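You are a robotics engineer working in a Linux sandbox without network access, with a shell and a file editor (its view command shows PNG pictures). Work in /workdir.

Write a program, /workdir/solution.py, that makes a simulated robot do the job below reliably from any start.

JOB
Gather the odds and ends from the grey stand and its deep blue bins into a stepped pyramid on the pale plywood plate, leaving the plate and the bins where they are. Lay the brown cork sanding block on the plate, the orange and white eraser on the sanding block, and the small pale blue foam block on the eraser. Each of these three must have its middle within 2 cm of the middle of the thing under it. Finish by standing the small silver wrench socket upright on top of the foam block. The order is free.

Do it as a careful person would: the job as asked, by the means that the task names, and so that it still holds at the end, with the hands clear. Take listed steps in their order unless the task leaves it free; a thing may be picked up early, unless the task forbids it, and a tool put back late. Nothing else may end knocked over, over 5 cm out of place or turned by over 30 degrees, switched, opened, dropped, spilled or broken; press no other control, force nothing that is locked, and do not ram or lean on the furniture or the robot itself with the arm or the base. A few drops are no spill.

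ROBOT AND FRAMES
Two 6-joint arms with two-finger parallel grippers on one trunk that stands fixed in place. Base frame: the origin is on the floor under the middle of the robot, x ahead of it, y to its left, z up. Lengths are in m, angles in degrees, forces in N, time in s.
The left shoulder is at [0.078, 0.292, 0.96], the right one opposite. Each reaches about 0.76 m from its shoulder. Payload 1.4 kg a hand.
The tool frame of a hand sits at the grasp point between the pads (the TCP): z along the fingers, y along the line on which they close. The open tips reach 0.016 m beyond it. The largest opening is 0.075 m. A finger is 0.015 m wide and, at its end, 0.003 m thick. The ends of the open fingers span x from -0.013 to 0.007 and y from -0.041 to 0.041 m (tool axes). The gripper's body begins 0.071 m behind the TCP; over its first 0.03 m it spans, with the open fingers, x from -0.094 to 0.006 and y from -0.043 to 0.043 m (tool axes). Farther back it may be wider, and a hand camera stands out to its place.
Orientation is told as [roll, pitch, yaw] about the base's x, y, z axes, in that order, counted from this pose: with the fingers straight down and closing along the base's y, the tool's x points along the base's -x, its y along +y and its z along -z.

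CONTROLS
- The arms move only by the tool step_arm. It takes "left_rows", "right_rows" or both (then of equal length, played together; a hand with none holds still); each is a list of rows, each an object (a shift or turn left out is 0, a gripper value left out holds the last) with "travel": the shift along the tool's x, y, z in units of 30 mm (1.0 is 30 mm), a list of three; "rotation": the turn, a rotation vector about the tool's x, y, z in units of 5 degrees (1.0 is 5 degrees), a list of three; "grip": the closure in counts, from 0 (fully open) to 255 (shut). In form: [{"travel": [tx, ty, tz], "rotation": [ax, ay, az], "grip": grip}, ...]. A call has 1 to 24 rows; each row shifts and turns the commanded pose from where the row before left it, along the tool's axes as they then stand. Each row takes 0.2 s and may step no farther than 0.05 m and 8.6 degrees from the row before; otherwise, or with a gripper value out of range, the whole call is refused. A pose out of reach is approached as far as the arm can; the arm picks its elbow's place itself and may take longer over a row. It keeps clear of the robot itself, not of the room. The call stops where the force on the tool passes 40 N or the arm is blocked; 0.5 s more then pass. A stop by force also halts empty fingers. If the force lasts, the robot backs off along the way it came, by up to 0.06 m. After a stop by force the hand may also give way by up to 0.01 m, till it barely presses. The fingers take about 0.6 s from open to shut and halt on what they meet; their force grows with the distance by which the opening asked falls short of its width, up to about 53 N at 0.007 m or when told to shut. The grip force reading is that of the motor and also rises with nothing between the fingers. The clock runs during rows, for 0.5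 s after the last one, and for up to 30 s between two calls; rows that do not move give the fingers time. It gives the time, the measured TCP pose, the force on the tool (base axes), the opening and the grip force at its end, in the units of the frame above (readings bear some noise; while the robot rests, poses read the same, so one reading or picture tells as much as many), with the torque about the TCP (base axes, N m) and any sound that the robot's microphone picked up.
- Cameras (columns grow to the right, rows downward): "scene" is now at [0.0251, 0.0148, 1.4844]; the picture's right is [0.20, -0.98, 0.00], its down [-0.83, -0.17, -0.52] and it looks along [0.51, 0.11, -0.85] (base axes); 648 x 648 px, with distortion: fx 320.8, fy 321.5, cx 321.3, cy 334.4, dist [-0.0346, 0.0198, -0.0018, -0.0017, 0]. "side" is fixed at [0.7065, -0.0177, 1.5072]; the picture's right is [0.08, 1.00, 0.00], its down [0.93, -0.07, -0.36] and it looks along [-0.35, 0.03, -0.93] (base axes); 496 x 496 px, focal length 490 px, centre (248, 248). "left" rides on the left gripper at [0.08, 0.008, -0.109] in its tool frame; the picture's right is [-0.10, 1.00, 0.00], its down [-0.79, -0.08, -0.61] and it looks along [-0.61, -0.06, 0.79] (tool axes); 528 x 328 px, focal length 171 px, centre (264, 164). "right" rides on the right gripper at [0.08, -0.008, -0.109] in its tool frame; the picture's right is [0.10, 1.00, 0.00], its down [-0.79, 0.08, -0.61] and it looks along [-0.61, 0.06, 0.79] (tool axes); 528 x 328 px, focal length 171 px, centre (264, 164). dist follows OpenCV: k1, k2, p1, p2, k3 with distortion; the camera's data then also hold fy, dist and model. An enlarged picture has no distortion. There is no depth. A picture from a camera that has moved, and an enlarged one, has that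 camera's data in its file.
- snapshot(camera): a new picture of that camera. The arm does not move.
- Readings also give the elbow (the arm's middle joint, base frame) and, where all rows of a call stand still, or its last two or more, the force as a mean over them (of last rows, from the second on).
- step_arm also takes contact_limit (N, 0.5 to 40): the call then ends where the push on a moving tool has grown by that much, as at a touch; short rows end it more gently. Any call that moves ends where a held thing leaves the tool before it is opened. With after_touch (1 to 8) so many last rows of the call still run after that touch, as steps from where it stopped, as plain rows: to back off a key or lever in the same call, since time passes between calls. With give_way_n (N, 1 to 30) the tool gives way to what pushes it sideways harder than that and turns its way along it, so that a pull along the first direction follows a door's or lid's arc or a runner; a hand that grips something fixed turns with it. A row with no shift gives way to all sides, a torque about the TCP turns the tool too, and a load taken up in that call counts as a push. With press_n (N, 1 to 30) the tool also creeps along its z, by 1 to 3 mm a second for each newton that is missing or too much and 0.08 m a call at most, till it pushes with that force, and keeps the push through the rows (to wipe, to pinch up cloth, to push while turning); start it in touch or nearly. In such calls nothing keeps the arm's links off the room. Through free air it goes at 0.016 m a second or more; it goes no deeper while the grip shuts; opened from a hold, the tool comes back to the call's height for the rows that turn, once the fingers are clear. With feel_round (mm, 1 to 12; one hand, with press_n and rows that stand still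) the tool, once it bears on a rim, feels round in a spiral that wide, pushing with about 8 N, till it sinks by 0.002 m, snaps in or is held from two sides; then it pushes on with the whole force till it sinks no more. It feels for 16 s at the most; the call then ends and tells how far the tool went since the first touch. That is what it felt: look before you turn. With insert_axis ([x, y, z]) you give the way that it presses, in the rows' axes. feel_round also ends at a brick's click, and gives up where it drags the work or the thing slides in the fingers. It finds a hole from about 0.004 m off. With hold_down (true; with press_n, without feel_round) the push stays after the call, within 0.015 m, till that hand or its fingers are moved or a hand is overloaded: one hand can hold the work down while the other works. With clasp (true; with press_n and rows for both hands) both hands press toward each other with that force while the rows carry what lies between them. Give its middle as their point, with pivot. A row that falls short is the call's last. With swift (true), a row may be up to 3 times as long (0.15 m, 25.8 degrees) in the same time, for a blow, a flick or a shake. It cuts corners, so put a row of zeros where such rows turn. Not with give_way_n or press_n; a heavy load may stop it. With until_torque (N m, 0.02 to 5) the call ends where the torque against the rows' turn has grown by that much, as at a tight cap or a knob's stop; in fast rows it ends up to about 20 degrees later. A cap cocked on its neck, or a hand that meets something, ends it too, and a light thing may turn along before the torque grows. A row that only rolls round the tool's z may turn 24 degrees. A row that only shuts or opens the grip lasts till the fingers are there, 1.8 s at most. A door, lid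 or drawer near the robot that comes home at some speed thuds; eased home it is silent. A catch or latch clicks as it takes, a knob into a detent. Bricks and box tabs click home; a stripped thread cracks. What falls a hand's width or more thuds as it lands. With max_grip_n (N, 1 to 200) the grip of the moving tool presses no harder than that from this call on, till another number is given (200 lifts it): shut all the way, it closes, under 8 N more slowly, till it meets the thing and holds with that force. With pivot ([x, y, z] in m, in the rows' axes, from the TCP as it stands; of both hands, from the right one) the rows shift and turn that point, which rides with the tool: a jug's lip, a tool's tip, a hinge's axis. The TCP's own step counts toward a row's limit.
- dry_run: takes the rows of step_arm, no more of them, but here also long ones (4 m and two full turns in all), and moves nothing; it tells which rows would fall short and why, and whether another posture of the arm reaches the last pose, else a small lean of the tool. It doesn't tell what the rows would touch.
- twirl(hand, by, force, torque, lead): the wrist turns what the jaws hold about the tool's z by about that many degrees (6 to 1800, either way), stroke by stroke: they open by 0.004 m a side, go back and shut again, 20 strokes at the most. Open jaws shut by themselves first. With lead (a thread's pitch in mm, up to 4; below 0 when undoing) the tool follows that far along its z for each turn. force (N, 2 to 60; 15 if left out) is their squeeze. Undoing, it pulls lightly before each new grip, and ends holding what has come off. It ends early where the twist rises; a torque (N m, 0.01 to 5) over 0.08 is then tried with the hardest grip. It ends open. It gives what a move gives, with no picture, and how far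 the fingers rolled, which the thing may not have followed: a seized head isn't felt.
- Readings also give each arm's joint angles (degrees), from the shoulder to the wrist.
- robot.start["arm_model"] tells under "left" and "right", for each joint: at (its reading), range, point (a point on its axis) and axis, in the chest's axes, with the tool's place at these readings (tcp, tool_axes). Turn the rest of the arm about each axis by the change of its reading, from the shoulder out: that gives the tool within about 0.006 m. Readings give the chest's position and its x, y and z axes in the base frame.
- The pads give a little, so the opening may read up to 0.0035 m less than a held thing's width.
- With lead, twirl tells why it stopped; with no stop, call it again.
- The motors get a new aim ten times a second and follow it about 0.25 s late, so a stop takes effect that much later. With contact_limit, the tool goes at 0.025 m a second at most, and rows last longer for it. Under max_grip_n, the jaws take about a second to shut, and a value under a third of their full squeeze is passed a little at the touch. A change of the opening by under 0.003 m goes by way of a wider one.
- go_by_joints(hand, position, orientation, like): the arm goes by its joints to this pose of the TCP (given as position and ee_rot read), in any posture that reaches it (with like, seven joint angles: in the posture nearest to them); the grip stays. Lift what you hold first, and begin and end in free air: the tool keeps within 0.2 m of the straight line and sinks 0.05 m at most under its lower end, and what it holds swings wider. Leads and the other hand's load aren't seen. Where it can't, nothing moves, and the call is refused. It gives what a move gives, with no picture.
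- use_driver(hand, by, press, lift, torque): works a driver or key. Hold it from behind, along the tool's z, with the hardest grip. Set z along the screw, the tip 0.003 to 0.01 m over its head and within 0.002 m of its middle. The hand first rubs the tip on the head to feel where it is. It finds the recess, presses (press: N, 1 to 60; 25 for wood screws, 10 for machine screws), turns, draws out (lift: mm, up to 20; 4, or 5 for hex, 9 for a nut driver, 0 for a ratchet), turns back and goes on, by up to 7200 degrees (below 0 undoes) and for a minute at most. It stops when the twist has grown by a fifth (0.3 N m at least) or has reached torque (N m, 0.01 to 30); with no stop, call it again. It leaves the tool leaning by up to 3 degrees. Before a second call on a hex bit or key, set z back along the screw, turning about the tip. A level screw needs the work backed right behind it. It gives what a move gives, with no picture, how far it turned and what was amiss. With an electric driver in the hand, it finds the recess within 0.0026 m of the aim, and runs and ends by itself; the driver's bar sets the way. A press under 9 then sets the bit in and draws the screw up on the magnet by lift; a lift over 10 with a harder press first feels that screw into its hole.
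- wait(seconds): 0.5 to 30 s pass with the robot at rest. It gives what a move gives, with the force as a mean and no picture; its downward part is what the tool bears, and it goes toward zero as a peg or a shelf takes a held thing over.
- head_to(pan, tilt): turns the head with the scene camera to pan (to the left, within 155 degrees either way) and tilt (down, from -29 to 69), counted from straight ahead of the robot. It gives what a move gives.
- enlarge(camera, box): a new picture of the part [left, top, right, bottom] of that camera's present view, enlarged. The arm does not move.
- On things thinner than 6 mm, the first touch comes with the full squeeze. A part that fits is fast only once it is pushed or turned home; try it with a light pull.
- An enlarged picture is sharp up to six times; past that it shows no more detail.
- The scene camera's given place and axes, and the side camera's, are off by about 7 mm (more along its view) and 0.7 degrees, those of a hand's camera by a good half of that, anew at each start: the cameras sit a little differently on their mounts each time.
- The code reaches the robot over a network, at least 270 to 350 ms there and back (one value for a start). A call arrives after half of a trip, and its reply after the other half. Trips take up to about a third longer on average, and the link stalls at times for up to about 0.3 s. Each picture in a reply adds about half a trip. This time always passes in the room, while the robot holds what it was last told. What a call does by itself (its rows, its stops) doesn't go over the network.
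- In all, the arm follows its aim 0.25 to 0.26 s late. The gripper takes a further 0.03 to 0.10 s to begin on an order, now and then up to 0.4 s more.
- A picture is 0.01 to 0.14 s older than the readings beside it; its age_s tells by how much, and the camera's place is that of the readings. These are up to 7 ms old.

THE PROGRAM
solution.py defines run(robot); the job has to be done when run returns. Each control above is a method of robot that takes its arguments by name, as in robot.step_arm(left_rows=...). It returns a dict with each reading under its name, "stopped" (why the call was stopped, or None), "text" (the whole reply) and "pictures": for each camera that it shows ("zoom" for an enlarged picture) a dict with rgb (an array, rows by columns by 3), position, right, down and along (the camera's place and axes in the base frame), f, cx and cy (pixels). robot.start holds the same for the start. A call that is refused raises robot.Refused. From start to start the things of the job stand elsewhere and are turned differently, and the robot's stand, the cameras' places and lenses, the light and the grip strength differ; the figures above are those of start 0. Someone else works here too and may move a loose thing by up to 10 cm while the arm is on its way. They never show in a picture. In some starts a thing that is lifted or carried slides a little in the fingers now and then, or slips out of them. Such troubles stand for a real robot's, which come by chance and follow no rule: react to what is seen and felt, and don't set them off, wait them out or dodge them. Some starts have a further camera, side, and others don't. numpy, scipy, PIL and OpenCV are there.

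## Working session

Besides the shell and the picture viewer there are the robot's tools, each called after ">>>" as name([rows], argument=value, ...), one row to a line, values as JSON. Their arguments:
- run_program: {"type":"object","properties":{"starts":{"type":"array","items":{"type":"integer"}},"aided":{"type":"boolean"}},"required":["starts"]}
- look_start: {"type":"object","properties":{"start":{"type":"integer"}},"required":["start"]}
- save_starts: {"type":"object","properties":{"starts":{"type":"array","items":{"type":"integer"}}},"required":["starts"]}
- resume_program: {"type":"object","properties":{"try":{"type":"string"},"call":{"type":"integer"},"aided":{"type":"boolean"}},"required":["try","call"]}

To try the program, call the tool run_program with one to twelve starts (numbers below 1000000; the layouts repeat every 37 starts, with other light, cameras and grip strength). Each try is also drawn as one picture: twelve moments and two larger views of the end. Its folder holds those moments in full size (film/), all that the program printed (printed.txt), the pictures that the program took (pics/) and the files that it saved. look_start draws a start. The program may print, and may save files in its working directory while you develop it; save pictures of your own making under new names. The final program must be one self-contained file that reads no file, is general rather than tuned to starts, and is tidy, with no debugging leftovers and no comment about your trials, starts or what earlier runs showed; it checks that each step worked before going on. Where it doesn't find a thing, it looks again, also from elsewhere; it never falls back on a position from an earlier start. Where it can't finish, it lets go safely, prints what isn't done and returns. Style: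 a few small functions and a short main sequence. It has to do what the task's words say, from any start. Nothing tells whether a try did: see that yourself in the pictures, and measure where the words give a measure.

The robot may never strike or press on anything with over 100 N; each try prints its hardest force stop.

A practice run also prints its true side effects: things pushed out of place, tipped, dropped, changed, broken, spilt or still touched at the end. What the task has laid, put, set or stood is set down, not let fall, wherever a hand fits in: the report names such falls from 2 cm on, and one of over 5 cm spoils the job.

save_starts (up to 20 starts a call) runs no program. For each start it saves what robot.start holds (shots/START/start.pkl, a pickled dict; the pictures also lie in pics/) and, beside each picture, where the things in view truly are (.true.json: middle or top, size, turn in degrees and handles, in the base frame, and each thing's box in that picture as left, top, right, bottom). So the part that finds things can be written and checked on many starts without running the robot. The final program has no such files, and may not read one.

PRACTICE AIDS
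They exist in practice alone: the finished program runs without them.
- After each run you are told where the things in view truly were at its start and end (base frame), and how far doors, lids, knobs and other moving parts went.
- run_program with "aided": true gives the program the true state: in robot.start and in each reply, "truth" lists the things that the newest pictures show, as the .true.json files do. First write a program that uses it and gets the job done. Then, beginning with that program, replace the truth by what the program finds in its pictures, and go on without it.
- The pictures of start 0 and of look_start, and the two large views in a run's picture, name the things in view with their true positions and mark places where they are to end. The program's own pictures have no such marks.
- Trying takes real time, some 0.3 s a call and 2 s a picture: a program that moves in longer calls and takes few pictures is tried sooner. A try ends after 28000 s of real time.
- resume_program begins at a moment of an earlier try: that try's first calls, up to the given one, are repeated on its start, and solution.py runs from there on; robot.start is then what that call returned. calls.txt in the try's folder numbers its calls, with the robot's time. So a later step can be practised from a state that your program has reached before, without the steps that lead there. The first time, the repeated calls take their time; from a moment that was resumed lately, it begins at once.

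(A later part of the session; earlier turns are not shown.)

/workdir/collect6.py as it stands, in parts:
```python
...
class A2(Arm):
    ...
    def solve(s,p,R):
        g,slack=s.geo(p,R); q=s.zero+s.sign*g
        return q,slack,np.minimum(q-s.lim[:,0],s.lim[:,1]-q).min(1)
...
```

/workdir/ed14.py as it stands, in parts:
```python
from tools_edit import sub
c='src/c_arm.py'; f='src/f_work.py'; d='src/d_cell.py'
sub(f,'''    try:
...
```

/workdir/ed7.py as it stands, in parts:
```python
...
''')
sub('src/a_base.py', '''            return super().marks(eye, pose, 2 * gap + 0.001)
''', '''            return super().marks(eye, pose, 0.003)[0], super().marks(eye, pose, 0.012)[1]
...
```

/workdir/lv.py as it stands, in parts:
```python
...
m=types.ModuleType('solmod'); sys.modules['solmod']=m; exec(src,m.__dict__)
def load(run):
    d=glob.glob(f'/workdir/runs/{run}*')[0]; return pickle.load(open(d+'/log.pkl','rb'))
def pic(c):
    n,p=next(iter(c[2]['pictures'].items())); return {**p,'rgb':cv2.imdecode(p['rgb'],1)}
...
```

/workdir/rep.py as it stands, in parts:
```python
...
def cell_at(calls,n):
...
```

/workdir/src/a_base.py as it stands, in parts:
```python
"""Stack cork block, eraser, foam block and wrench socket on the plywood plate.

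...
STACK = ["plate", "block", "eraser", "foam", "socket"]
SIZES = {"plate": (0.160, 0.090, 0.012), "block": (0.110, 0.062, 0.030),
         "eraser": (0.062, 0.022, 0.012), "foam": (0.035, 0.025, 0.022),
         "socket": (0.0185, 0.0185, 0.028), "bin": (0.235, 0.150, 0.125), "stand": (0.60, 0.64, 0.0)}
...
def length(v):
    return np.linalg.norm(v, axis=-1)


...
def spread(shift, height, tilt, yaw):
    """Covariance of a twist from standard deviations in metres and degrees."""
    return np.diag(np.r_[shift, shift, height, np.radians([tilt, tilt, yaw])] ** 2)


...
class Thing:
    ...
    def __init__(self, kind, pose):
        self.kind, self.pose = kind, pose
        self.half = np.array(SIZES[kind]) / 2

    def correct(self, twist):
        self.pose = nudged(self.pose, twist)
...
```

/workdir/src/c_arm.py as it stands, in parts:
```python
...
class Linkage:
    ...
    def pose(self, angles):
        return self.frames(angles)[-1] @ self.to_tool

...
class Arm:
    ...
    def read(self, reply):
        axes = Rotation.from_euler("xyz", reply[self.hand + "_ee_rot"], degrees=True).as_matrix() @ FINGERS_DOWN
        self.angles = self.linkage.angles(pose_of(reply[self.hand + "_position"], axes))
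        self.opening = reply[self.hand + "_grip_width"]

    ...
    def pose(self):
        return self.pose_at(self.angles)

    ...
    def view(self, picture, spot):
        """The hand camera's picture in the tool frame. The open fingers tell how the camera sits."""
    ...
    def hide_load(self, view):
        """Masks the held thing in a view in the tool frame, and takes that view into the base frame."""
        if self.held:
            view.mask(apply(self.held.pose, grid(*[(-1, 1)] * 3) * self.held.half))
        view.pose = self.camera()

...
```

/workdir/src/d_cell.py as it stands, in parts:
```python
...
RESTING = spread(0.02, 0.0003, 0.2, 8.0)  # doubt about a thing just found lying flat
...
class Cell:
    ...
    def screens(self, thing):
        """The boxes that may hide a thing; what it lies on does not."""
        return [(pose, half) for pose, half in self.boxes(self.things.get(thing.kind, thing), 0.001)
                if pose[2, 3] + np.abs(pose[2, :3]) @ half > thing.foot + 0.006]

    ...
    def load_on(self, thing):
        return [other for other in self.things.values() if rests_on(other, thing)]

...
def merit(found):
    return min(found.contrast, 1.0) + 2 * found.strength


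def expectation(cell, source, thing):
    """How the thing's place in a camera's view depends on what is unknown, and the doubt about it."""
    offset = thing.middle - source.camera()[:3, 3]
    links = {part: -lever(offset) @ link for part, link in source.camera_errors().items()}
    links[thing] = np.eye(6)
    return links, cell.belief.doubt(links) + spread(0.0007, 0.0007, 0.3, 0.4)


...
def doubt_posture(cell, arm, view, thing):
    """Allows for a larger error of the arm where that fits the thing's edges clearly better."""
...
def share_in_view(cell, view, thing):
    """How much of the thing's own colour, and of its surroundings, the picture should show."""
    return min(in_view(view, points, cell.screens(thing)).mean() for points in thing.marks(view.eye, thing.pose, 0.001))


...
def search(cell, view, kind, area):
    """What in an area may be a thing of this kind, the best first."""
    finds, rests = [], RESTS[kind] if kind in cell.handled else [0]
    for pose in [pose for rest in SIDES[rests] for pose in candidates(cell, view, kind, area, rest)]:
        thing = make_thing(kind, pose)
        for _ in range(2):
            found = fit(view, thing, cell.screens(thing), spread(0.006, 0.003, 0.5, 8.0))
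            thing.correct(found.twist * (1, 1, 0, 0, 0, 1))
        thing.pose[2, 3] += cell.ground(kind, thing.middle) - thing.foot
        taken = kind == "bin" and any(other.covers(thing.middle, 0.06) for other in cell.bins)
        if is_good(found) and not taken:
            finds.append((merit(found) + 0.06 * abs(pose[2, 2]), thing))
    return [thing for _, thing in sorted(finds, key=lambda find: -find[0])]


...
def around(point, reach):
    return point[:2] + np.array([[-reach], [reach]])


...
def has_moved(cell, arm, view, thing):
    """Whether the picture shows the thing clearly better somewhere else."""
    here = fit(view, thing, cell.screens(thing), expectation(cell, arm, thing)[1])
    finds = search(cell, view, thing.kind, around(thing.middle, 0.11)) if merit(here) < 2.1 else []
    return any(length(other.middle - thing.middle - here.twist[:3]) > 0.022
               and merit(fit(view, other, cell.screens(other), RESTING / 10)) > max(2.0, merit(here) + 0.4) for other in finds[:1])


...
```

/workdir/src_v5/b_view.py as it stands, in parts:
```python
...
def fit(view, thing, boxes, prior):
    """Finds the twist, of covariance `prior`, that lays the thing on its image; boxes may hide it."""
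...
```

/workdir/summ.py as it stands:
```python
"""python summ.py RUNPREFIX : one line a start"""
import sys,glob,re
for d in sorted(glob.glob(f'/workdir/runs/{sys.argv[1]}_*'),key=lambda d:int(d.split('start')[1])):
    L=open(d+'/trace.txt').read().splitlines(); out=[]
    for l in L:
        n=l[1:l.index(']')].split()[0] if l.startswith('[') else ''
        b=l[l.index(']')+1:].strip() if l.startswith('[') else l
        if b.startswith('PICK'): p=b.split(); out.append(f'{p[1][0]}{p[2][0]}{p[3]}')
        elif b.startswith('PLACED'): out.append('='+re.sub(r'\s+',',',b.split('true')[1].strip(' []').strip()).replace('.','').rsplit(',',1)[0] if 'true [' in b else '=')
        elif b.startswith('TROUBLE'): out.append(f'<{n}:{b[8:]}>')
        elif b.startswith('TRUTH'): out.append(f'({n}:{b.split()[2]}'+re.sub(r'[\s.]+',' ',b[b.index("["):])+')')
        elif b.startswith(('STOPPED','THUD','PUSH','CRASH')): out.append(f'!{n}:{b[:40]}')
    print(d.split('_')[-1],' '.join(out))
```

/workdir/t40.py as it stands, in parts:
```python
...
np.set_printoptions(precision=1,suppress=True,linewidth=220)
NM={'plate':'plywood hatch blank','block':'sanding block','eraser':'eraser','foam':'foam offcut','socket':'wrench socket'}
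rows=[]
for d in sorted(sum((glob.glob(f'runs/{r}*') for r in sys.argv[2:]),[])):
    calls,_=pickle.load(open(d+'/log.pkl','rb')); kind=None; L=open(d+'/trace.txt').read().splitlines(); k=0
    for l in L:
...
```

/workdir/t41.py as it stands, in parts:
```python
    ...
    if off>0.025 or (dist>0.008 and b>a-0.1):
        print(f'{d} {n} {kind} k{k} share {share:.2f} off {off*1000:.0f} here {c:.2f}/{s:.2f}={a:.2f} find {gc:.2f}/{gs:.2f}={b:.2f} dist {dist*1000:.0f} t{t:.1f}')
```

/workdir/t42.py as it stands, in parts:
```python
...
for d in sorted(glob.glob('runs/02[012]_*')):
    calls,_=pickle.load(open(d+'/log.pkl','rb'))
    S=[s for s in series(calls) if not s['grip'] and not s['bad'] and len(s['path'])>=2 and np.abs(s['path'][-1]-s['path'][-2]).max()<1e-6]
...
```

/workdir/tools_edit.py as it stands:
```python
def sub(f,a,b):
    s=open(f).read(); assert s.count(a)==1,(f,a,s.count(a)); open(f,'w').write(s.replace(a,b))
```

```bash
cd /workdir && python - <<'EOF'
a=open('/tmp/plan_old.txt').read().splitlines(); b=open('/tmp/plan_new.txt').read().splitlines()
import re
for x,y in zip(a,b):
    s=x.split()[0]; X=x.split(' ',1)[1].rsplit(' ',1)[0].split(' | '); Y=y.split(' ',1)[1].rsplit(' ',1)[0].split(' | ')
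    d=[f'{p} -> {q[2:]}' for p,q in zip(X,Y) if abs(float(p.split()[1])-float(q.split()[1]))>0.35 or p.split()[0]!=q.split()[0] or ('VIA' in p)!=('VIA' in q)] if 'NONE' not in x+y else [x,y]
    if d: print(s,' | '.join(d), y.rsplit(' ',1)[1]+'s')
EOF
```

```text
0 e:r 1.6 w52 y4 p12 r6 s24 -> r 2.2 w52 y-0 p16 r6 s24 | f:l 2.0 w65 y-90 p32 r0 s3 -> l 2.8 w65 y-90 p32 r0 s3 14s
1 f:l 1.6 w49 y-86 p20 r6 s3 -> l 2.2 w49 y-86 p28 r6 s3 15s
2 f:l 1.5 w49 y-86 p24 r3 s3 -> l 2.0 w49 y-86 p28 r3 s3 15s
4 b:l 2.0 w75 y-0 p52 r0 s20 -> l 2.5 w75 y-0 p52 r-3 s31 10s
7 f:r 2.8 w49 y45 p12 r-6 s3 -> r 3.5 w65 y45 p16 r-3 s3 13s
9 f:l 1.5 w49 y-86 p12 r6 s3 -> l 2.3 w49 y-86 p16 r6 s3 15s
10 f:l 1.6 w49 y90 p8 r-6 s4 -> l 2.5 w44 y90 p-0 r-9 s4 12s
11 b:r 5.4 w75 y8 p45 r12 s22 -> r 5.9 w75 y8 p45 r12 s33 | f:l 2.3 w49 y-86 p28 r6 s3 -> l 3.4 w49 y-86 p32 r6 s3 19s
17 b:r 4.2 w75 y4 p52 r3 s42 -> r 5.1 w75 y8 p52 r6 s42 | e:l 1.4 w52 y-0 p12 r0 s24 -> l 1.8 w52 y-0 p12 r0 s24 17s
19 b:r 1.8 w75 y-0 p48 r3 s21 -> r 2.3 w75 y-0 p48 r3 s32 10s
24 b:l 3.6 w75 y-4 p52 r6 s46 -> l 4.6 w75 y8 p41 r12 s23 15s
25 f:r 3.8 w65 y45 p16 r-3 s3 -> r 5.0 w49 y45 p16 r-6 s3 20s
27 b:r 1.7 w75 y-0 p48 r3 s21 -> r 2.2 w75 y-0 p48 r3 s32 7s
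30 b:l 2.2 w75 y-0 p48 r0 s21 -> l 2.6 w75 y-4 p48 r-3 s21 7s
32 f:l 0.7 w65 y-90 p24 r0 s3 -> l 1.1 w49 y-90 p24 r3 s3 4s
35 b:r 3.3 w75 y4 p56 r6 s14 -> r 4.4 w75 y8 p53 r12 s2 11s
36 b:r 3.2 w75 y4 p48 r6 s43 -> r 4.2 w75 y8 p48 r6 s43 | f:l 1.0 w49 y90 p-4 r-3 s4 -> l 1.4 w49 y90 p-4 r-6 s4 14s
```

```bash
cd /workdir && cat > t45.py <<'EOF'
# has_moved on every logged look, for the thing to be gripped or the support
import sys,glob,re,time
from rep import *
NM={'plate':'plywood hatch blank','block':'sanding block','eraser':'eraser','foam':'foam offcut','socket':'wrench socket'}
N=0
for d in sorted(sum((glob.glob(f'runs/{r}*') for r in sys.argv[1:]),[])):
    calls,_=pickle.load(open(d+'/log.pkl','rb')); kind=None; L=open(d+'/trace.txt').read().splitlines()
    for l in L:
        if ' PICK ' in l: kind=l.split('PICK ')[1].split()[0]
        elif 'TROUBLE' in l: kind=None
        elif ' PLACE ' in l: held=l.split()[-1]; kind=m.STACK[m.STACK.index(held)-1]
        elif kind in ('block','eraser','foam') and ' look ' in l:
            n=int(l[1:l.index(']')].split()[0]); cell,arm=cell_at(calls,n)
            if kind not in cell.things or cell.load_on(cell.things[kind]): continue
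            th=cell.things[kind]; v=arm.view(pic(calls[n]),cell.things['plate'].middle if 'plate' in cell.things else th.middle); arm.hide_load(v)
            if m.share_in_view(cell,v,th)<=0.4: continue
            tr=[t for t in calls[n][2].get('truth') or [] if t['name']==NM[kind]]
            off=m.length((np.array(tr[0]['centre'])-th.middle)[:2]) if tr else np.nan
            m.doubt_posture(cell,arm,v,th); r=m.has_moved(cell,arm,v,th); N+=1
            if r or off>0.04: print(d,n,kind,'moved' if r else 'same',f'off {off*1000:.0f}',flush=True)
print(N)
EOF
python t45.py 022 020 > /tmp/o1.txt 2>&1 & python t45.py 021 017 > /tmp/o2.txt 2>&1; wait; cat /tmp/o1.txt /tmp/o2.txt
```

```text
runs/020_start11 36 block same off 144
runs/020_start20 58 foam same off 98
runs/020_start32 68 foam moved off 89
runs/022_start38 8 block same off 69
runs/022_start38 10 block same off 54
runs/022_start38 12 block same off 50
runs/022_start38 18 block same off 49
runs/022_start38 24 block same off 48
runs/022_start72 111 foam moved off 81
248
runs/017_start18 8 block same off 64
runs/017_start18 10 block same off 42
runs/021_start31 73 foam moved off 75
runs/021_start43 58 foam moved off 64
285
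```

```bash
cd /workdir && cat > t46.py <<'EOF'
import sys
from rep import *
np.set_printoptions(precision=1,suppress=True,linewidth=220)
for run,n,kind in (('022_start38',8,'block'),('022_start38',10,'block'),('017_start18',8,'block'),('017_start18',10,'block'),('022_start41',20,'block'),('022_start41',22,'block')):
    calls,_=load(run); cell,arm=cell_at(calls,n); th=cell.things[kind]; v=arm.view(pic(calls[n]),cell.things['plate'].middle); arm.hide_load(v)
    links,prior=m.expectation(cell,arm,th); extra=m.spread(.005,.005,2,1)
    for P in (prior,prior+links[arm.drift]@extra@links[arm.drift].T):
        f=m.fit(v,th,cell.screens(th),P); print(run,n,'sd',np.sqrt(np.diag(P))[:3]*1000,f'{f.contrast:.2f}/{f.strength:.2f}',f.twist[:3]*1000,np.degrees(f.twist[3:]),f'{f.twist@np.linalg.solve(P,f.twist):.0f}')
EOF
python t46.py; python summ.py 017 | grep start18; python - <<'EOF'
import re,glob,numpy as np
# how large are the jumps at the looks of sound runs?
J=[]
for d in glob.glob('/workdir/runs/02[012]_*')+glob.glob('/workdir/runs/017_*'):
    for l in open(d+'/trace.txt'):
        g=re.search(r'look . z\S+ jump \[([^\]]*)\]',l)
        if g:
            v=np.array(g[1].split(),float)
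            if np.hypot(*v[:2])>17: J.append((round(np.hypot(*v[:2])),d[14:],l[1:4]))
print(sorted(J))
EOF
```

```text
022_start38 8 sd [ 9.5 10.6  8.2] 0.64/0.36 [21.4 -3.6 21.6] [ 0.6 -2.8 -3.6] 11
022_start38 8 sd [11.  12.   9.6] 0.70/0.57 [54.4 -9.4  9.5] [-0.1 -7.1 -3.1] 26
022_start38 10 sd [4.2 2.5 2.4] 0.81/0.52 [ 9.3 -4.8 -4.1] [-0.5  0.8 -1.1] 12
022_start38 10 sd [7.  6.1 5.6] 0.82/0.64 [14.3 -5.2 -4.8] [-1.8  1.8 -0.5] 8
017_start18 8 sd [ 9.7 10.7  8. ] 0.96/0.66 [ 34.5 -43.8   8.2] [-0.3 -1.5 -1.8] 31
017_start18 8 sd [11.2 12.1  9.4] 0.93/0.62 [ 30.9 -43.6   8. ] [-0.5 -2.7 -1.8] 22
017_start18 10 sd [2.3 1.7 1.8] 1.00/0.70 [ 5.  -3.5 -1.8] [0.8 0.2 0.2] 10
017_start18 10 sd [6.  5.8 5.3] 1.00/0.70 [ 5.2 -3.6 -2. ] [0.7 0.3 0.2] 2
022_start41 20 sd [3.8 3.9 2.9] 0.89/0.51 [ 4.5 -5.3 18.4] [-0.5 -0.3  0.5] 45
022_start41 20 sd [7.4 7.5 6. ] 0.99/0.71 [12.9 -5.1 21.7] [-1.  -2.1  0.7] 16
022_start41 22 sd [2.1 2.1 1.9] 0.59/0.31 [-5.3  2.2 -4.8] [-0.5  0.5  0. ] 16
022_start41 22 sd [6.  6.  5.5] 0.98/0.71 [-15.3   5.7 -17.3] [0.5 1.7 0.3] 17
start18 br1.4 (7:block[ 25 -70 0 ] tilt 0) (32:block[-3 -2 0 ] tilt 0) =30,-33 el0.5 =-1,1 er0.1 bl0.2 =0,-2 er0.2 =-2,-2 fl0.7 =1,1 sr0.0 =-3,0
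[(17, '021_start57', ' 80'), (17, '022_start38', ' 43'), (19, '017_start18', ' 38'), (20, '021_start43', '  8'), (21, '021_start36', '  8'), (21, '022_start42', '  8'), (21, '022_start47', ' 95'), (25, '017_start18', ' 62'), (27, '017_start18', '163'), (27, '022_start38', ' 76'), (40, '022_start38', ' 50'), (47, '022_start38', '  8'), (53, '017_start18', '  8')]
```

```bash
cd /workdir && cat > ed16.py <<'EOF'
from tools_edit import sub
D='src/d_cell.py'
sub(D,'''    finds = search(cell, view, thing.kind, around(thing.middle, 0.11)) if merit(here) < 2.1 else []
    return any(length(other.middle - thing.middle - here.twist[:3]) > 0.022
               and merit(fit(view, other, cell.screens(other), RESTING / 10)) > max(2.0, merit(here) + 0.4) for other in finds[:1])
''','''    if merit(here) > 2.1:
        return length(here.twist[:2]) > 0.03
    return any(length(other.middle - thing.middle) > 0.03 and other.merit > max(2.0, merit(here) + 0.4)
               for other in search(cell, view, thing.kind, around(thing.middle, 0.11)))
''')
sub(D,'''            finds.append((merit(found) + 0.06 * abs(pose[2, 2]), thing))
    return [thing for _, thing in sorted(finds, key=lambda find: -find[0])]''','''            thing.merit = merit(found) + 0.06 * abs(pose[2, 2])
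            finds.append(thing)
    return sorted(finds, key=lambda thing: -thing.merit)''')
sub('src/a_base.py','''        self.kind, self.pose = kind, pose
        self.half = np.array(SIZES[kind]) / 2
''','''        self.kind, self.pose = kind, pose
        self.half = np.array(SIZES[kind]) / 2
        self.merit = 0.0  # how well it matched the picture in which it was found
''')
EOF
python ed16.py; python t45.py 022 020 > /tmp/o1.txt 2>&1 & python t45.py 021 017 > /tmp/o2.txt 2>&1; wait; cat /tmp/o1.txt /tmp/o2.txt; ./build.sh
```

```text
runs/020_start11 36 block same off 144
runs/020_start20 58 foam same off 98
runs/020_start32 68 foam moved off 89
runs/022_start38 8 block moved off 69
runs/022_start38 10 block same off 54
runs/022_start38 12 block same off 50
runs/022_start38 18 block same off 49
runs/022_start38 24 block same off 48
runs/022_start72 55 block moved off 15
runs/022_start72 111 foam moved off 81
248
runs/017_start18 8 block moved off 64
runs/017_start18 10 block same off 42
runs/021_start31 73 foam moved off 75
runs/021_start43 58 foam moved off 64
285
1943 solution.py
```

>>> run_program(starts=[38,72,81,41,48,54,61,73], aided=true)

```text
start 38: the program ran to its end; ended at 207 s after 105 calls; force stops 0; side effects: none; picture: runs/025_start38/film.png
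truly, at the start (base frame, m): sanding block middle [0.639, -0.024, 0.615], turned 180.0 degrees; plywood hatch blank middle [0.49, -0.001, 0.606], turned -93.0 degrees; eraser middle [0.437, 0.227, 0.61], turned 180.0 degrees; foam offcut middle [0.607, 0.207, 0.615], turned 180.0 degrees; wrench socket middle [0.585, -0.169, 0.614], turned 32.0 degrees; tubing bin middle [0.437, 0.227, 0.662], turned 180.0 degrees; spares bin middle [0.607, 0.227, 0.662], turned 180.0 degrees; maroon dust sheet middle [0.347, 0.501, 0.67], its own corners [[0.671, 0.532, 0.372], [0.042, 0.516, 0.382], [0.008, 0.474, 0.484], [0.666, 0.474, 0.492]], 7% lying open
truly, at the end (base frame, m): sanding block middle [0.493, 0.0, 0.627], turned -92.0 degrees; plywood hatch blank middle [0.49, -0.001, 0.606], turned -93.0 degrees; eraser middle [0.497, -0.004, 0.648], turned 89.0 degrees; foam offcut middle [0.497, -0.004, 0.664], turned -94.0 degrees; wrench socket middle [0.494, -0.006, 0.689], turned 31.0 degrees
The stack stands.

start 72: the program ran to its end; ended at 274 s after 128 calls; force stops 0; side effects: none; picture: runs/025_start72/film.png
truly, at the start (base frame, m): sanding block middle [0.671, -0.023, 0.615], turned 180.0 degrees; plywood hatch blank middle [0.413, -0.082, 0.606], turned 163.0 degrees; eraser middle [0.349, 0.15, 0.61], turned 180.0 degrees; foam offcut middle [0.519, 0.13, 0.615], turned 180.0 degrees; wrench socket middle [0.506, -0.241, 0.614], turned 175.0 degrees; tubing bin middle [0.349, 0.15, 0.662], turned 180.0 degrees; spares bin middle [0.519, 0.15, 0.662], turned 180.0 degrees; maroon dust sheet middle [0.296, 0.452, 0.67], its own corners [[0.617, 0.487, 0.369], [-0.012, 0.473, 0.392], [-0.036, 0.441, 0.469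], [0.619, 0.422, 0.493]], 8% lying open; blue parts bin middle [0.748, 0.155, 0.637], turned -169.0 degrees; spanner middle [0.75, 0.14, 0.608], turned -92.0 degrees
truly, at the end (base frame, m): sanding block middle [0.415, -0.083, 0.627], turned 160.0 degrees; plywood hatch blank middle [0.413, -0.082, 0.606], turned 163.0 degrees; eraser middle [0.416, -0.086, 0.648], turned 160.0 degrees; foam offcut middle [0.416, -0.089, 0.664], turned 158.0 degrees; wrench socket middle [0.415, -0.088, 0.689], turned 173.0 degrees
the right arm cannot reach there
The stack stands.

start 81: the program ran to its end; ended at 234 s after 103 calls; force stops 0; side effects: none; picture: runs/025_start81/film.png
truly, at the start (base frame, m): sanding block middle [0.506, -0.472, 0.615], turned 135.0 degrees; plywood hatch blank middle [0.375, -0.268, 0.606], turned 121.0 degrees; eraser middle [0.489, -0.058, 0.61], turned 135.0 degrees; foam offcut middle [0.595, -0.192, 0.615], turned 135.0 degrees; wrench socket middle [0.309, -0.322, 0.614], turned -137.0 degrees; tubing bin middle [0.489, -0.058, 0.662], turned 135.0 degrees; maroon dust sheet middle [0.599, 0.18, 0.67], its own corners [[0.851, -0.027, 0.372], [0.395, 0.406, 0.382], [0.34, 0.4, 0.484], [0.806, -0.065, 0.492]], 7% lying open; spares bin middle [0.61, -0.178, 0.662], turned 135.0 degrees
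truly, at the end (base frame, m): sanding block middle [0.369, -0.272, 0.627], turned 123.0 degrees; plywood hatch blank middle [0.375, -0.268, 0.606], turned 121.0 degrees; eraser middle [0.372, -0.273, 0.648], turned 122.0 degrees; foam offcut middle [0.368, -0.273, 0.664], turned 122.0 degrees; wrench socket middle [0.371, -0.274, 0.689], turned -119.0 degrees
The stack stands.

start 41: the program ran to its end; ended at 282 s after 132 calls; force stops 0; side effects: none; picture: runs/025_start41/film.png
truly, at the start (base frame, m): sanding block middle [0.696, 0.052, 0.615], turned 180.0 degrees; plywood hatch blank middle [0.496, -0.086, 0.606], turned 108.0 degrees; eraser middle [0.337, 0.254, 0.61], turned 180.0 degrees; foam offcut middle [0.507, 0.234, 0.615], turned 180.0 degrees; wrench socket middle [0.382, -0.022, 0.614], turned 92.0 degrees; tubing bin middle [0.337, 0.254, 0.662], turned 180.0 degrees; spares bin middle [0.507, 0.254, 0.662], turned 180.0 degrees; maroon dust sheet middle [0.247, 0.501, 0.67], its own corners [[0.571, 0.532, 0.372], [-0.058, 0.516, 0.382], [-0.092, 0.474, 0.484], [0.566, 0.474, 0.492]], 7% lying open; blue parts bin middle [0.736, 0.259, 0.637], turned -169.0 degrees; spanner middle [0.738, 0.244, 0.608], turned -92.0 degrees
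truly, at the end (base frame, m): sanding block middle [0.501, -0.084, 0.627], turned 112.0 degrees; plywood hatch blank middle [0.496, -0.086, 0.606], turned 108.0 degrees; eraser middle [0.503, -0.085, 0.648], turned -69.0 degrees; foam offcut middle [0.506, -0.092, 0.664], turned -128.0 degrees; wrench socket middle [0.506, -0.092, 0.689], turned 78.0 degrees
the eraser has been moved
The stack stands.

start 48: the program ran to its end; ended at 260 s after 123 calls; force stops 0; side effects: none; picture: runs/025_start48/film.png
truly, at the start (base frame, m): sanding block middle [0.674, -0.02, 0.615], turned 180.0 degrees; plywood hatch blank middle [0.471, -0.115, 0.606], turned -86.0 degrees; eraser middle [0.437, 0.152, 0.61], turned 180.0 degrees; foam offcut middle [0.607, 0.132, 0.615], turned 180.0 degrees; wrench socket middle [0.394, -0.185, 0.614], turned -35.0 degrees; tubing bin middle [0.437, 0.152, 0.662], turned 180.0 degrees; spares bin middle [0.607, 0.152, 0.662], turned 180.0 degrees; maroon dust sheet middle [0.347, 0.501, 0.67], its own corners [[0.671, 0.532, 0.372], [0.042, 0.516, 0.382], [0.008, 0.474, 0.484], [0.666, 0.474, 0.492]], 7% lying open
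truly, at the end (base frame, m): sanding block middle [0.472, -0.115, 0.627], turned -87.0 degrees; plywood hatch blank middle [0.471, -0.115, 0.606], turned -86.0 degrees; eraser middle [0.472, -0.118, 0.648], turned -85.0 degrees; foam offcut middle [0.477, -0.119, 0.664], turned -114.0 degrees; wrench socket middle [0.471, -0.121, 0.689], turned -41.0 degrees
the right arm stopped: stopped in row 11 (right hand): the held thing left the tool; the commanded pose is now the measured one
the block has slipped out of the fingers
The stack stands.

start 54: the program ran to its end; ended at 814 s after 347 calls; force stops 0; side effects: socket tipped; offcut tipped; picture: runs/025_start54/film.png
truly, at the start (base frame, m): sanding block middle [0.698, 0.001, 0.615], turned 180.0 degrees; plywood hatch blank middle [0.509, -0.016, 0.606], turned -82.0 degrees; eraser middle [0.4, 0.2, 0.61], turned 180.0 degrees; foam offcut middle [0.57, 0.18, 0.615], turned 180.0 degrees; wrench socket middle [0.607, -0.099, 0.614], turned -103.0 degrees; tubing bin middle [0.4, 0.2, 0.662], turned 180.0 degrees; spares bin middle [0.57, 0.2, 0.662], turned 180.0 degrees; maroon dust sheet middle [0.347, 0.501, 0.67], its own corners [[0.671, 0.532, 0.372], [0.042, 0.516, 0.382], [0.008, 0.474, 0.484], [0.666, 0.474, 0.492]], 7% lying open
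truly, at the end (base frame, m): sanding block middle [0.517, -0.013, 0.627], turned -90.0 degrees; plywood hatch blank middle [0.509, -0.016, 0.606], turned -82.0 degrees; eraser middle [0.522, -0.015, 0.648], turned 90.0 degrees; foam offcut middle [0.52, -0.015, 0.664], turned 121.0 degrees; wrench socket middle [0.521, -0.015, 0.689], turned 81.0 degrees
the eraser is not where it was
the foam has been moved
the socket is not where it was
the foam is not where it was
the socket is not where it was
the socket is not where it was
the socket is not where it was
The stack stands.

start 61: the program ran to its end; ended at 224 s after 107 calls; force stops 0; side effects: none; picture: runs/025_start61/film.png
truly, at the start (base frame, m): sanding block middle [0.667, 0.155, 0.615], turned 180.0 degrees; plywood hatch blank middle [0.402, 0.112, 0.606], turned 155.0 degrees; eraser middle [0.387, 0.328, 0.61], turned 180.0 degrees; foam offcut middle [0.557, 0.308, 0.615], turned 180.0 degrees; wrench socket middle [0.523, -0.105, 0.614], turned -150.0 degrees; tubing bin middle [0.387, 0.328, 0.662], turned 180.0 degrees; spares bin middle [0.557, 0.328, 0.662], turned 180.0 degrees; maroon dust sheet middle [0.297, 0.501, 0.67], its own corners [[0.621, 0.532, 0.372], [-0.008, 0.516, 0.382], [-0.042, 0.474, 0.484], [0.616, 0.474, 0.492]], 7% lying open
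truly, at the end (base frame, m): sanding block middle [0.41, 0.106, 0.627], turned 154.0 degrees; plywood hatch blank middle [0.402, 0.112, 0.606], turned 155.0 degrees; eraser middle [0.41, 0.106, 0.648], turned 154.0 degrees; foam offcut middle [0.409, 0.105, 0.664], turned 154.0 degrees; wrench socket middle [0.407, 0.104, 0.689], turned -124.0 degrees; tubing bin middle [0.387, 0.328, 0.662], turned 180.0 degrees
The stack stands.

start 73: the program ran to its end; ended at 667 s after 277 calls; force stops 0; side effects: socket tipped; offcut tipped; socket was dropped, not set down; picture: runs/025_start73/film.png
truly, at the start (base frame, m): sanding block middle [0.686, 0.007, 0.615], turned 180.0 degrees; plywood hatch blank middle [0.433, -0.001, 0.606], turned 180.0 degrees; eraser middle [0.419, 0.2, 0.61], turned 180.0 degrees; foam offcut middle [0.589, 0.18, 0.615], turned 180.0 degrees; wrench socket middle [0.568, -0.123, 0.614], turned 30.0 degrees; tubing bin middle [0.419, 0.2, 0.662], turned 180.0 degrees; spares bin middle [0.589, 0.2, 0.662], turned 180.0 degrees; maroon dust sheet middle [0.297, 0.501, 0.67], its own corners [[0.621, 0.532, 0.372], [-0.008, 0.516, 0.382], [-0.042, 0.474, 0.484], [0.616, 0.474, 0.492]], 7% lying open; blue parts bin middle [0.818, 0.205, 0.637], turned -169.0 degrees
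truly, at the end (base frame, m): sanding block middle [0.447, -0.005, 0.627], turned -152.0 degrees; plywood hatch blank middle [0.433, -0.002, 0.606], turned 180.0 degrees; eraser middle [0.461, -0.013, 0.648], turned -153.0 degrees; foam offcut middle [0.459, -0.011, 0.666], turned -157.0 degrees; wrench socket middle [0.394, 0.054, 0.608], turned -99.0 degrees; maroon dust sheet middle [0.297, 0.501, 0.67], its own corners [[0.621, 0.532, 0.372], [-0.008, 0.516, 0.382], [-0.042, 0.474, 0.484], [0.616, 0.474, 0.492]], 7% lying open; tubing bin middle [0.437, 0.213, 0.662], turned 180.0 degrees
the left arm stopped: stopped in row 7 (left hand): the held thing left the tool; the commanded pose is now the measured one
the foam has slipped out of the fingers
the socket is not where it was
the fingers did not close on the socket
the fingers did not close on the socket
the socket is not where it was
the socket is not where it was
the socket is not where it was
the socket is not where it was
the socket is harder to get at than it seemed
the fingers did not get round the socket
the left arm stopped: held up
the left arm stopped: held up
the left arm stopped: held up
the left arm stopped: held up
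the left arm stopped: held up
the left arm stopped: held up
the left arm stopped: held up
the socket is harder to get at than it seemed
Not stacked: socket
```

```bash
cd /workdir; python summ.py 025 | cut -c1-1800
```

```text
start38 br1.6 =3,1 el1.5 =2,-3 fl2.2 =0,0 sr0.5 (90:socket[0 0 2 ] tilt 4) =-3,-2
start41 bl2.6 =5,2 el3.5 (34:eraser[-21 -58 0 ] tilt 0) (35:eraser[ -5 -14 0 ] tilt 0) <37:the eraser has been moved> el3.8 er0.2 =2,-1 fl1.5 =3,-7 sr0.1 =0,0
start48 br4.7 (20:block[4 2 2 ] tilt 3) !22:STOPPED stopped in row 11 (right hand):  <22:the right arm stopped: stopped in row 11 (right hand): the held thing left the tool; the commanded pose is now the measured one> br0.8 =2,0 el4.1 =-1,-2 fl2.0 =5,-1 sr0.1 =-6,-2
start54 br4.8 =8,2 el2.0 (43:eraser[ 0 -2 0 ] tilt 0) <55:the eraser is not where it was> fl0.7 (67:foam[43 86 0 ] tilt 0) <68:the foam has been moved> !72:PUSH foam left y-105 p-25 r18 [  6.9 -25 (82:foam[-8 17 0 ] tilt 0) (83:foam[-3 5 0 ] tilt 0) fl11.9 (102:foam[1 4 0 ] tilt 0) =84,365 fl4.8 (132:foam[1 2 1 ] tilt 4) =-1,0 sr1.3 (156:socket[-2 0 0 ] tilt 1) (167:foam[-51 -28 -39 ] tilt 92) <169:the socket is not where it was> fl4.8 <186:the foam is not where it was> fl5.4 (200:foam[3 0 0 ] tilt 102) =-2,1 sl1.6 <230:the socket is not where it was> sl3.3 (245:socket[ 2 -6 1 ] tilt 90) =-84,-40 sl2.2 <268:the socket is not where it was> sl2.4 <300:the socket is not where it was> sl2.6 (333:socket[ 2 -2 2 ] tilt 90) (341:eraser[ 2 -1 0 ] tilt 0) (341:foam[ 2 -2 -1 ] tilt 179) =1,0
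start61 bl3.9 (27:block[6 1 1 ] tilt 2) =8,-6 el1.0 =-1,0 fl0.6 (68:foam[3 0 0 ] tilt 0) =-1,-1 sr0.5 =-2,-1
start72 br3.9 <30:the right arm cannot reach there> (31:block[-1 -4 0 ] tilt 0) br2.7 =2,-1 el1.2 (70:eraser[ 1 -2 0 ] tilt 0) =1,-2 fl0.7 (93:foam[2 0 0 ] tilt 0) =0,-3 sr0.0 =-1,1
start73 br4.1 (15:block[4 4 1 ] tilt 1) =11,3 el1.0 (41:eraser[ 0 -2 0 ] tilt 0) (50:block[ 3 -7 0 ] tilt 0) =-1,1 fl2.4 (66:foam[0 1 2 ] tilt 1) !67:STOPPED stopped in row 7 (left hand): th <67:the left arm stopped: stopped in row 7 (left hand): the held thing left the tool; the commanded pose is now the measured one> fl1.3 (86:foam[4 0 0 ] tilt 0) (96:eraser[ 4 -3 0 ] tilt 0) (99:eraser[ 5 -4 0 ] tilt 0) (102:eraser[ 4 -3 0 ] tilt 0) =-12,5 sr0.4 (119:socket[-2 0 1 ] tilt 0) (130:foam[ -7 15 -11 ] tilt 90) <132:the socket is not where it was> fr0.0 =0,10 sl2.2 (167:foam[-2 -9 0 ] tilt 90) <167:the fingers did not close on the socket> sr13.5 (181:socket[-7 -2 0 ] tilt 90) (181:bin0[ 5 10 0 ] tilt 0) (183:socket[-3 0 0 ] tilt 90) (184:socket[-4 0 0 ] tilt 90) <187:the fingers did not close on the socket> sl6.4 <200:the socket is not where it was> sl10.7 <212:the socket is not where it was> sl6.7 <222:the socket is not where it was> sl6.5 <232:the socket is not where it was> sl4.2 <237:the socket is harder to get at than it seemed> sl6.4 (248:bin0[5 0 6 ] tilt 4) (250:bin0[3 0 3 ] tilt 7) (254:bin0[ 5 3 -9 ] tilt 0) (254:bin1[37 3 0 ] tilt 0) <259:the fingers did not get round the socket> <261:the left arm stopped: held up> <262:the left arm stopped: held up> sl10.0 <268:the left arm stopped: held up> sr10.5 <270:the left arm stopped: held up> sr10.5 <273:the left arm stopped: held up> sr10.5 <276:the socket is harder to get at than it seemed>
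start81 br0.3 =-1,0 er1.2 (54:block[-5 -4 0 ] tilt 0) =1,-1 fr6.8 (68:foam[ 2 -2 2 ] tilt 9) (77:eraser[2 0 0 ] tilt 0) =-3,0 sr0.0 =3,-1
```

```bash
cd /workdir && awk -F'[][ ]+' '$2>=120 && $2<=170' runs/025_start54/trace.txt | cut -c1-250; echo; awk -F'[][ ]+' '$2>=88 && $2<=133' runs/025_start73/trace.txt | cut -c1-250
```

```text
[120 317.1]     grip 0.0481 -> 0.0480 [-4.3  1.9  2.7]
[121 319.6]     move l 81 miss [1.6 0.3 3.3]
[122 319.6]   look l z0.711 jump [ 8.3 -6.2  0. ]  foa:0.91/0.39/5 foa:0.92/0.48/3 foa:0.91/0.39/5 foa:0.98/0.51/1 foa:0.98/0.51/0 foa:0.78/0.26/7 foa:0.68/0.24/1 foa:0.95/0.51/7 foa:0.99/0.51/0 foa:0.80/0.18/7 foa:0.84/0.22/2 foa:0.00/0.00/0 foa:0.0
[122 319.6] PLACED foam believed [ 85.4 371.  -35.5] true [ 84. 365. -37.]
[122 319.6] PICK foam left 4.8 y-20 p44 r-6 to eraser
[123 327.4]     move l 11 miss [-1.3  0.9 -1. ]
[124 327.4]   look l z0.716 jump [ 1.1 -2.4 -0.9]  foa:0.99/0.43/1 foa:0.99/0.44/1 foa:0.99/0.43/1 foa:0.98/0.51/1 foa:1.00/0.51/0 foa:0.93/0.12/9 foa:0.78/0.27/2 foa:0.97/0.51/7 foa:0.99/0.51/0 foa:0.74/0.17/9 foa:0.75/0.19/0 foa:0.75/0.12/6 foa:0.7
[124 327.4]  plan 5.0 w49 y-17 p44 r-6 [-0.3  9.7  8.2]
[125 331.3]     move l 36 miss [ 1.  -0.9  1.9]
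[126 331.3]   look l z0.684 jump [ 0.3  1.9 -0.1]  foa:0.98/0.43/2 foa:0.96/0.43/1 foa:0.98/0.43/2 foa:0.96/0.50/2 foa:0.98/0.51/0 foa:0.80/0.20/5 foa:0.78/0.20/1 foa:0.95/0.50/7 foa:0.98/0.51/0 foa:0.84/0.21/8 foa:0.83/0.19/1 foa:0.79/0.23/5 foa:0.8
[127 334.0]     move l 4 miss [ 1.5 -0.8  1.2]
[128 335.6]     move l 33 miss [-0.2  0.4 -1.1]
[129 335.6]   look l z0.649 jump [ 1.5 -0.5 -1.2]  foa:0.96/0.52/1 foa:0.98/0.49/0 foa:0.96/0.52/1 foa:0.98/0.56/0 foa:0.98/0.56/0 foa:0.76/0.32/2 foa:0.81/0.22/3 foa:0.97/0.55/8 foa:0.98/0.56/0 foa:0.90/0.21/6 foa:0.87/0.21/3 foa:0.75/0.38/17 foa:0.
[130 339.0]     move l 28 miss [1.8 1.1 0.5]
[131 339.0]   look l z0.622 jump [ 0.3 -0.   0.1]  foa:0.91/0.61/0 foa:0.98/0.61/0 foa:0.91/0.61/0 foa:0.91/0.61/0 bin:0.60/0.40/1
[132 342.0]    TRUTH moved foam [1. 2. 1.] tilt 4
[132 342.0]     grip 0.0000 -> 0.0351 
[133 344.5]     move l 85 miss [2.3 0.4 0.5]
[133 344.5] PLACE foam
[135 352.4]     move l 385 miss [-1.  -1.1  2. ]
[136 352.4]   look l z0.720 jump [3.4 2.6 0.8] held [-5.6  3.9] 3.9 foa:0.80/0.57/0 foa:0.88/0.57/0 foa:0.80/0.61/3 foa:0.90/0.75/4 foa:0.92/0.74/0 foa:0.99/0.57/0 blo:1.00/0.68/2 pla:0.99/0.66/2 soc:0.73/0.41/1 bin:0.69/0.66/4 bin:0.67/0.60/3
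[137 354.7]     move l 9 miss [0.9 3.2 0.4]
[138 354.7]   look l z0.724 jump [ 1.  -0.2  0.6] held [-0.1  0.6] 2.3 foa:0.99/0.76/1 foa:0.93/0.76/1 foa:0.89/0.47/1 foa:1.00/0.75/1 foa:1.00/0.73/2 foa:0.99/0.76/0 blo:0.99/0.62/0 pla:0.99/0.65/1 soc:0.77/0.39/0 bin:0.60/0.68/2 bin:0.63/0.55/3
[139 357.3]     move l 3 miss [ 0.7 -1.3  2. ]
[140 359.0]     move l 36 miss [-0.6 -0.3 -1.3]
[141 359.0]   look l z0.688 jump [ 1.2  0.6 -0.3] held [-0.  -0.1] 0.7 foa:1.00/0.66/0 foa:1.00/0.66/0 foa:0.89/0.70/1 foa:1.00/0.64/0 foa:1.00/0.65/2 foa:0.99/0.67/0 blo:0.98/0.67/0 pla:0.99/0.66/1 soc:0.76/0.41/1 bin:0.55/0.65/1 bin:0.70/0.55/2
[142 361.3]     move l 2 miss [ 0.3 -0.2 -0.2]
[143 364.2]     move l 11 miss [ 0.8 -1.4  3.6]
[144 365.7]     grip 0.0651 -> 0.0645 [ 3.  -9.   0.7]
[145 368.0]     move l 50 miss [-0.9  0.9 -2.9]
[146 368.0]    LOOSENED
[146 368.0]   look l z0.728 jump [ 0.5  0.3 -0.3]  foa:0.89/0.66/0 foa:0.94/0.72/0 foa:0.94/0.72/0 foa:0.94/0.72/0 era:0.00/0.00/0 blo:0.99/0.66/1 pla:1.00/0.66/0 soc:0.76/0.42/0 bin:0.62/0.69/1 bin:0.68/0.62/2
[146 368.0] PLACED foam believed [ 1.3  1.1 17. ] true [-1.  0. 18.]
[146 368.0] PICK socket right 1.3 y0 p28 r0 to foam
[147 385.1]     move l 509 miss [-1.5  0.3  2.8]
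[148 386.6]     grip 0.0485 -> 0.0488 
[149 391.7]     move r 514 miss [-2.  -3.2 -1.7]
[150 391.7]   look r z0.683 jump [-2.2  0.4 -0.4]  soc:0.76/0.53/1 foa:0.94/0.50/1 era:0.00/0.00/0 blo:0.97/0.69/0 bin:0.94/0.68/0
[150 391.7]  plan 1.3 w49 y-0 p28 r-0 [-6.8  0.3 10.8]
[151 395.5]     move r 4 miss [ 0.5 -0.3  0. ]
[152 397.0]     move r 29 miss [-0.1  0.4  0.1]
[153 397.0]   look r z0.655 jump [-1.3  0.5  0.3]  soc:0.80/0.57/1 foa:0.87/0.40/1 era:0.67/0.48/6 blo:0.85/0.68/1 bin:0.89/0.68/0
[154 399.6]     move r 30 miss [0.7 0.7 0.2]
[155 399.6]   look r z0.625 jump [ 0.7  0.8 -0.6]  soc:0.86/0.64/2 foa:0.82/0.48/2 blo:0.73/0.60/1
[156 403.1]    TRUTH moved socket [-2.  0.  0.] tilt 1
[156 403.1]     grip 0.0000 -> 0.0163 
[157 404.8]     move r 30 miss [-4.4 -1.9 -6.5]
[157 404.8] PLACE socket
[158 407.2]     move r 162 miss [-3.4 -0.5 -1.2]
[159 407.2]   look r z0.745 jump [ 4.1 -0.9  3.2] held [0.5 0.5] 0.6 soc:1.19/0.75/0 soc:1.16/0.75/0 soc:1.19/0.68/8 soc:1.17/0.75/9 soc:1.13/0.69/11 soc:1.20/0.70/0 foa:0.95/0.51/3 foa:0.96/0.56/2 foa:0.95/0.51/3 foa:0.95/0.38/0 foa:0.96/0.38/0 foa:
[160 410.8]     move r 7 miss [-1.  -2.3 -0.9]
[161 412.0]     move r 3 miss [4.9 5.  5.5]
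[162 413.5]     move r 9 miss [-0.2 -1.1 -2.2]
[163 415.0]     move r 28 miss [-1.5 -0.7 -2.4]
[164 415.0]   look r z0.709 jump [-1.5  1.6 -1.1] held [0.2 0. ] 0.6 soc:1.17/0.73/0 soc:1.17/0.73/0 soc:1.17/0.67/11 soc:1.18/0.74/12 soc:1.16/0.68/13 soc:1.20/0.73/0 era:0.71/0.38/5 foa:0.97/0.53/2 blo:0.97/0.69/1 pla:1.00/0.64/0 bin:0.89/0.58/1
[165 417.3]     move r 2 miss [ 0.8 -0.4 -0.6]
[166 419.6]     move r 10 miss [-1.9 -1.7  2.6]
[167 421.1]    TRUTH moved foam [-51. -28. -39.] tilt 92
[167 421.1]     grip 0.0463 -> 0.0462 [69.4 36.7 83.5]
[168 423.2]     move r 50 miss [1.8 1.5 1.8]
[169 423.2]   look r z0.755 jump [ 1.2 -0.   1.7]  soc:0.00/0.00/0 foa:0.00/0.00/0 era:0.83/0.70/11 blo:0.90/0.60/2 pla:0.91/0.64/1 bin:0.83/0.60/2 soc:0.00/0.00/0 foa:0.00/0.00/0
[169 423.2] TROUBLE the socket is not where it was
[169 423.2] INSPECT [511.6 -23.7 690.3] ['foam', 'socket']
[170 427.6]     move r 70 miss [ 0.8 -0.3  0.5]

[ 88 181.1]     move l 263 miss [-1.8  0.5 -0.6]
[ 89 181.1]   look l z0.722 jump [ 1.2 -0.   0.2] held [-0.2  0.3] 0.3 foa:0.96/0.68/0 foa:0.97/0.68/0 foa:0.90/0.32/6 foa:0.97/0.68/11 foa:0.98/0.33/6 foa:1.00/0.69/1 era:0.92/0.57/0 era:0.93/0.59/1 era:0.92/0.57/0 era:0.92/0.57/1 era:0.93/0.59/1 er
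[ 90 183.6]     move l 3 miss [-0.7 -0.   0.3]
[ 91 185.3]     move l 34 miss [ 1.9 -0.7  1.1]
[ 92 185.3]   look l z0.689 jump [0. 0. 0.] held [0. 0.] 0.0 foa:0.00/0.00/0 foa:0.00/0.00/0 foa:0.00/0.00/0 foa:0.00/0.00/0 foa:0.00/0.00/0 foa:0.27/0.58/7
[ 93 187.1]     move l 2 miss [ 1.8 -1.8  1.2]
[ 94 188.4]     move l 3 miss [-2.1  1.6 -1.7]
[ 95 189.6]     move l 3 miss [ 1.  -0.2  0.4]
[ 96 191.7]    TRUTH moved eraser [ 4. -3.  0.] tilt 0
[ 96 191.7]     move l 12 miss [ 4.4 -3.6  4.2]
[ 97 193.4]     move l 8 miss [ 1.6 -0.9  2.8]
[ 98 194.9]     move l 10 miss [-0.9  0.2  1. ]
[ 99 196.6]    TRUTH moved eraser [ 5. -4.  0.] tilt 0
[ 99 196.6]     move l 10 miss [ 3.1 -2.5  4.6]
[100 198.0]     move l 8 miss [-0.4  0.9 -0.7]
[101 199.2]     move l 4 miss [-0.2 -0.6  0.5]
[102 201.0]    TRUTH moved eraser [ 4. -3.  0.] tilt 0
[102 201.0]     move l 10 miss [ 2.9 -2.   4.2]
[103 202.4]     grip 0.0655 -> 0.0651 [-1.   1.   1.5]
[104 204.6]     move l 50 miss [ 1.3 -0.8  0.8]
[105 204.6]   look l z0.730 jump [-0.7 -2.7  0.8]  foa:1.00/0.64/0 foa:1.00/0.64/0 foa:1.00/0.64/0 foa:1.00/0.64/0 era:0.74/0.41/11 blo:0.94/0.69/3 soc:0.52/0.67/2
[105 204.6] PLACED foam believed [-4.9 -0.9 16.9] true [-12.   5.  17.]
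[105 204.6] PICK socket right 0.4 y-0 p16 r0 to foam
[106 215.8]     move l 471 miss [-1.6 -1.7  5.1]
[107 217.3]     grip 0.0485 -> 0.0491 
[108 222.1]     move r 490 miss [ 7.   1.7 -0.2]
[109 222.1]   look r z0.685 jump [-3.1  0.5 -1.7]  soc:0.72/0.52/2 bin:0.88/0.71/2
[110 227.1]     move r 5 miss [-1.5 -0.5 -3.5]
[111 227.1]   look r z0.681 jump [-4.3 -1.7 -1.4]  soc:0.77/0.60/3
[111 227.1]  plan 0.2 w49 y-90 p0 r3 [-0.5  4.  10.8]
[112 229.7]     move r 28 miss [ 0.9 -1.3  3.8]
[113 229.7]   look r z0.659 jump [-0.9  0.1 -2.2]  soc:0.70/0.60/2
[114 231.5]     move r 6 miss [3.1 0.3 0.9]
[115 232.8]     move r 3 miss [ 1.3 -0.2 -0.3]
[116 234.8]     move r 30 miss [1.  2.1 0.9]
[117 234.8]   look r z0.625 jump [-0.7 -0.5 -0.2]  soc:0.50/0.61/1
[118 236.8]     move r 3 miss [-0.6 -0.2 -1.5]
[119 239.2]    TRUTH moved socket [-2.  0.  1.] tilt 0
[119 239.2]     grip 0.0000 -> 0.0164 
[120 240.9]     move r 30 miss [-6.  -0.8 -8. ]
[120 240.9] PLACE socket
[121 243.4]     move r 195 miss [-3.1 -2.8 -2.4]
[122 243.4]   look r z0.743 jump [ 1.2 -0.8  3.8] held [-2.1 -0.8] -0.5 soc:0.58/0.63/2 soc:0.63/0.70/1 soc:0.59/0.63/18 soc:0.54/0.60/13 soc:0.50/0.41/4 soc:0.79/0.37/5 foa:1.00/0.74/0 foa:1.00/0.74/0 foa:1.00/0.74/0 foa:1.00/0.74/0 era:0.89/0.31/4 
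[123 245.7]     move r 7 miss [2.  0.5 4. ]
[124 246.9]     move r 5 miss [2.5 1.2 1. ]
[125 248.1]     move r 3 miss [-0.1 -0.5 -1.6]
[126 249.8]     move r 27 miss [-2.2 -0.  -0.2]
[127 249.8]   look r z0.711 jump [-0.8  0.7 -0.5] held [-0.2  0.3] -0.1 soc:0.61/0.63/0 soc:0.60/0.55/0 soc:0.58/0.59/9 soc:0.53/0.35/2 soc:0.53/0.31/0 soc:0.87/0.61/0 foa:1.00/0.70/1 era:0.68/0.39/2 blo:0.98/0.70/0 pla:0.99/0.71/0 bin:0.47/0.70/0 bi
[128 251.7]     move r 2 miss [ 0.3  0.3 -1.6]
[129 253.7]     move r 10 miss [-0.6  0.4  0.9]
[130 255.1]    TRUTH moved foam [ -7.  15. -11.] tilt 90
[130 255.1]     grip 0.0463 -> 0.0463 [ 35.5 -65.6  81.8]
[131 257.2]     move r 50 miss [-3.3 -0.6 -2.7]
[132 257.2]   look r z0.748 jump [0.1 0.1 0.3]  soc:0.22/0.32/8 foa:0.83/0.55/18 era:0.88/0.52/9 blo:0.93/0.70/7 pla:0.97/0.71/4 bin:0.61/0.69/1 bin:0.82/0.57/1 soc:0.22/0.35/3
[132 257.2] TROUBLE the socket is not where it was
[132 257.2] INSPECT [442.5  -9.8 690.3] ['socket']
[133 261.9]     move r 50 miss [1.5 1.3 2.5]
```

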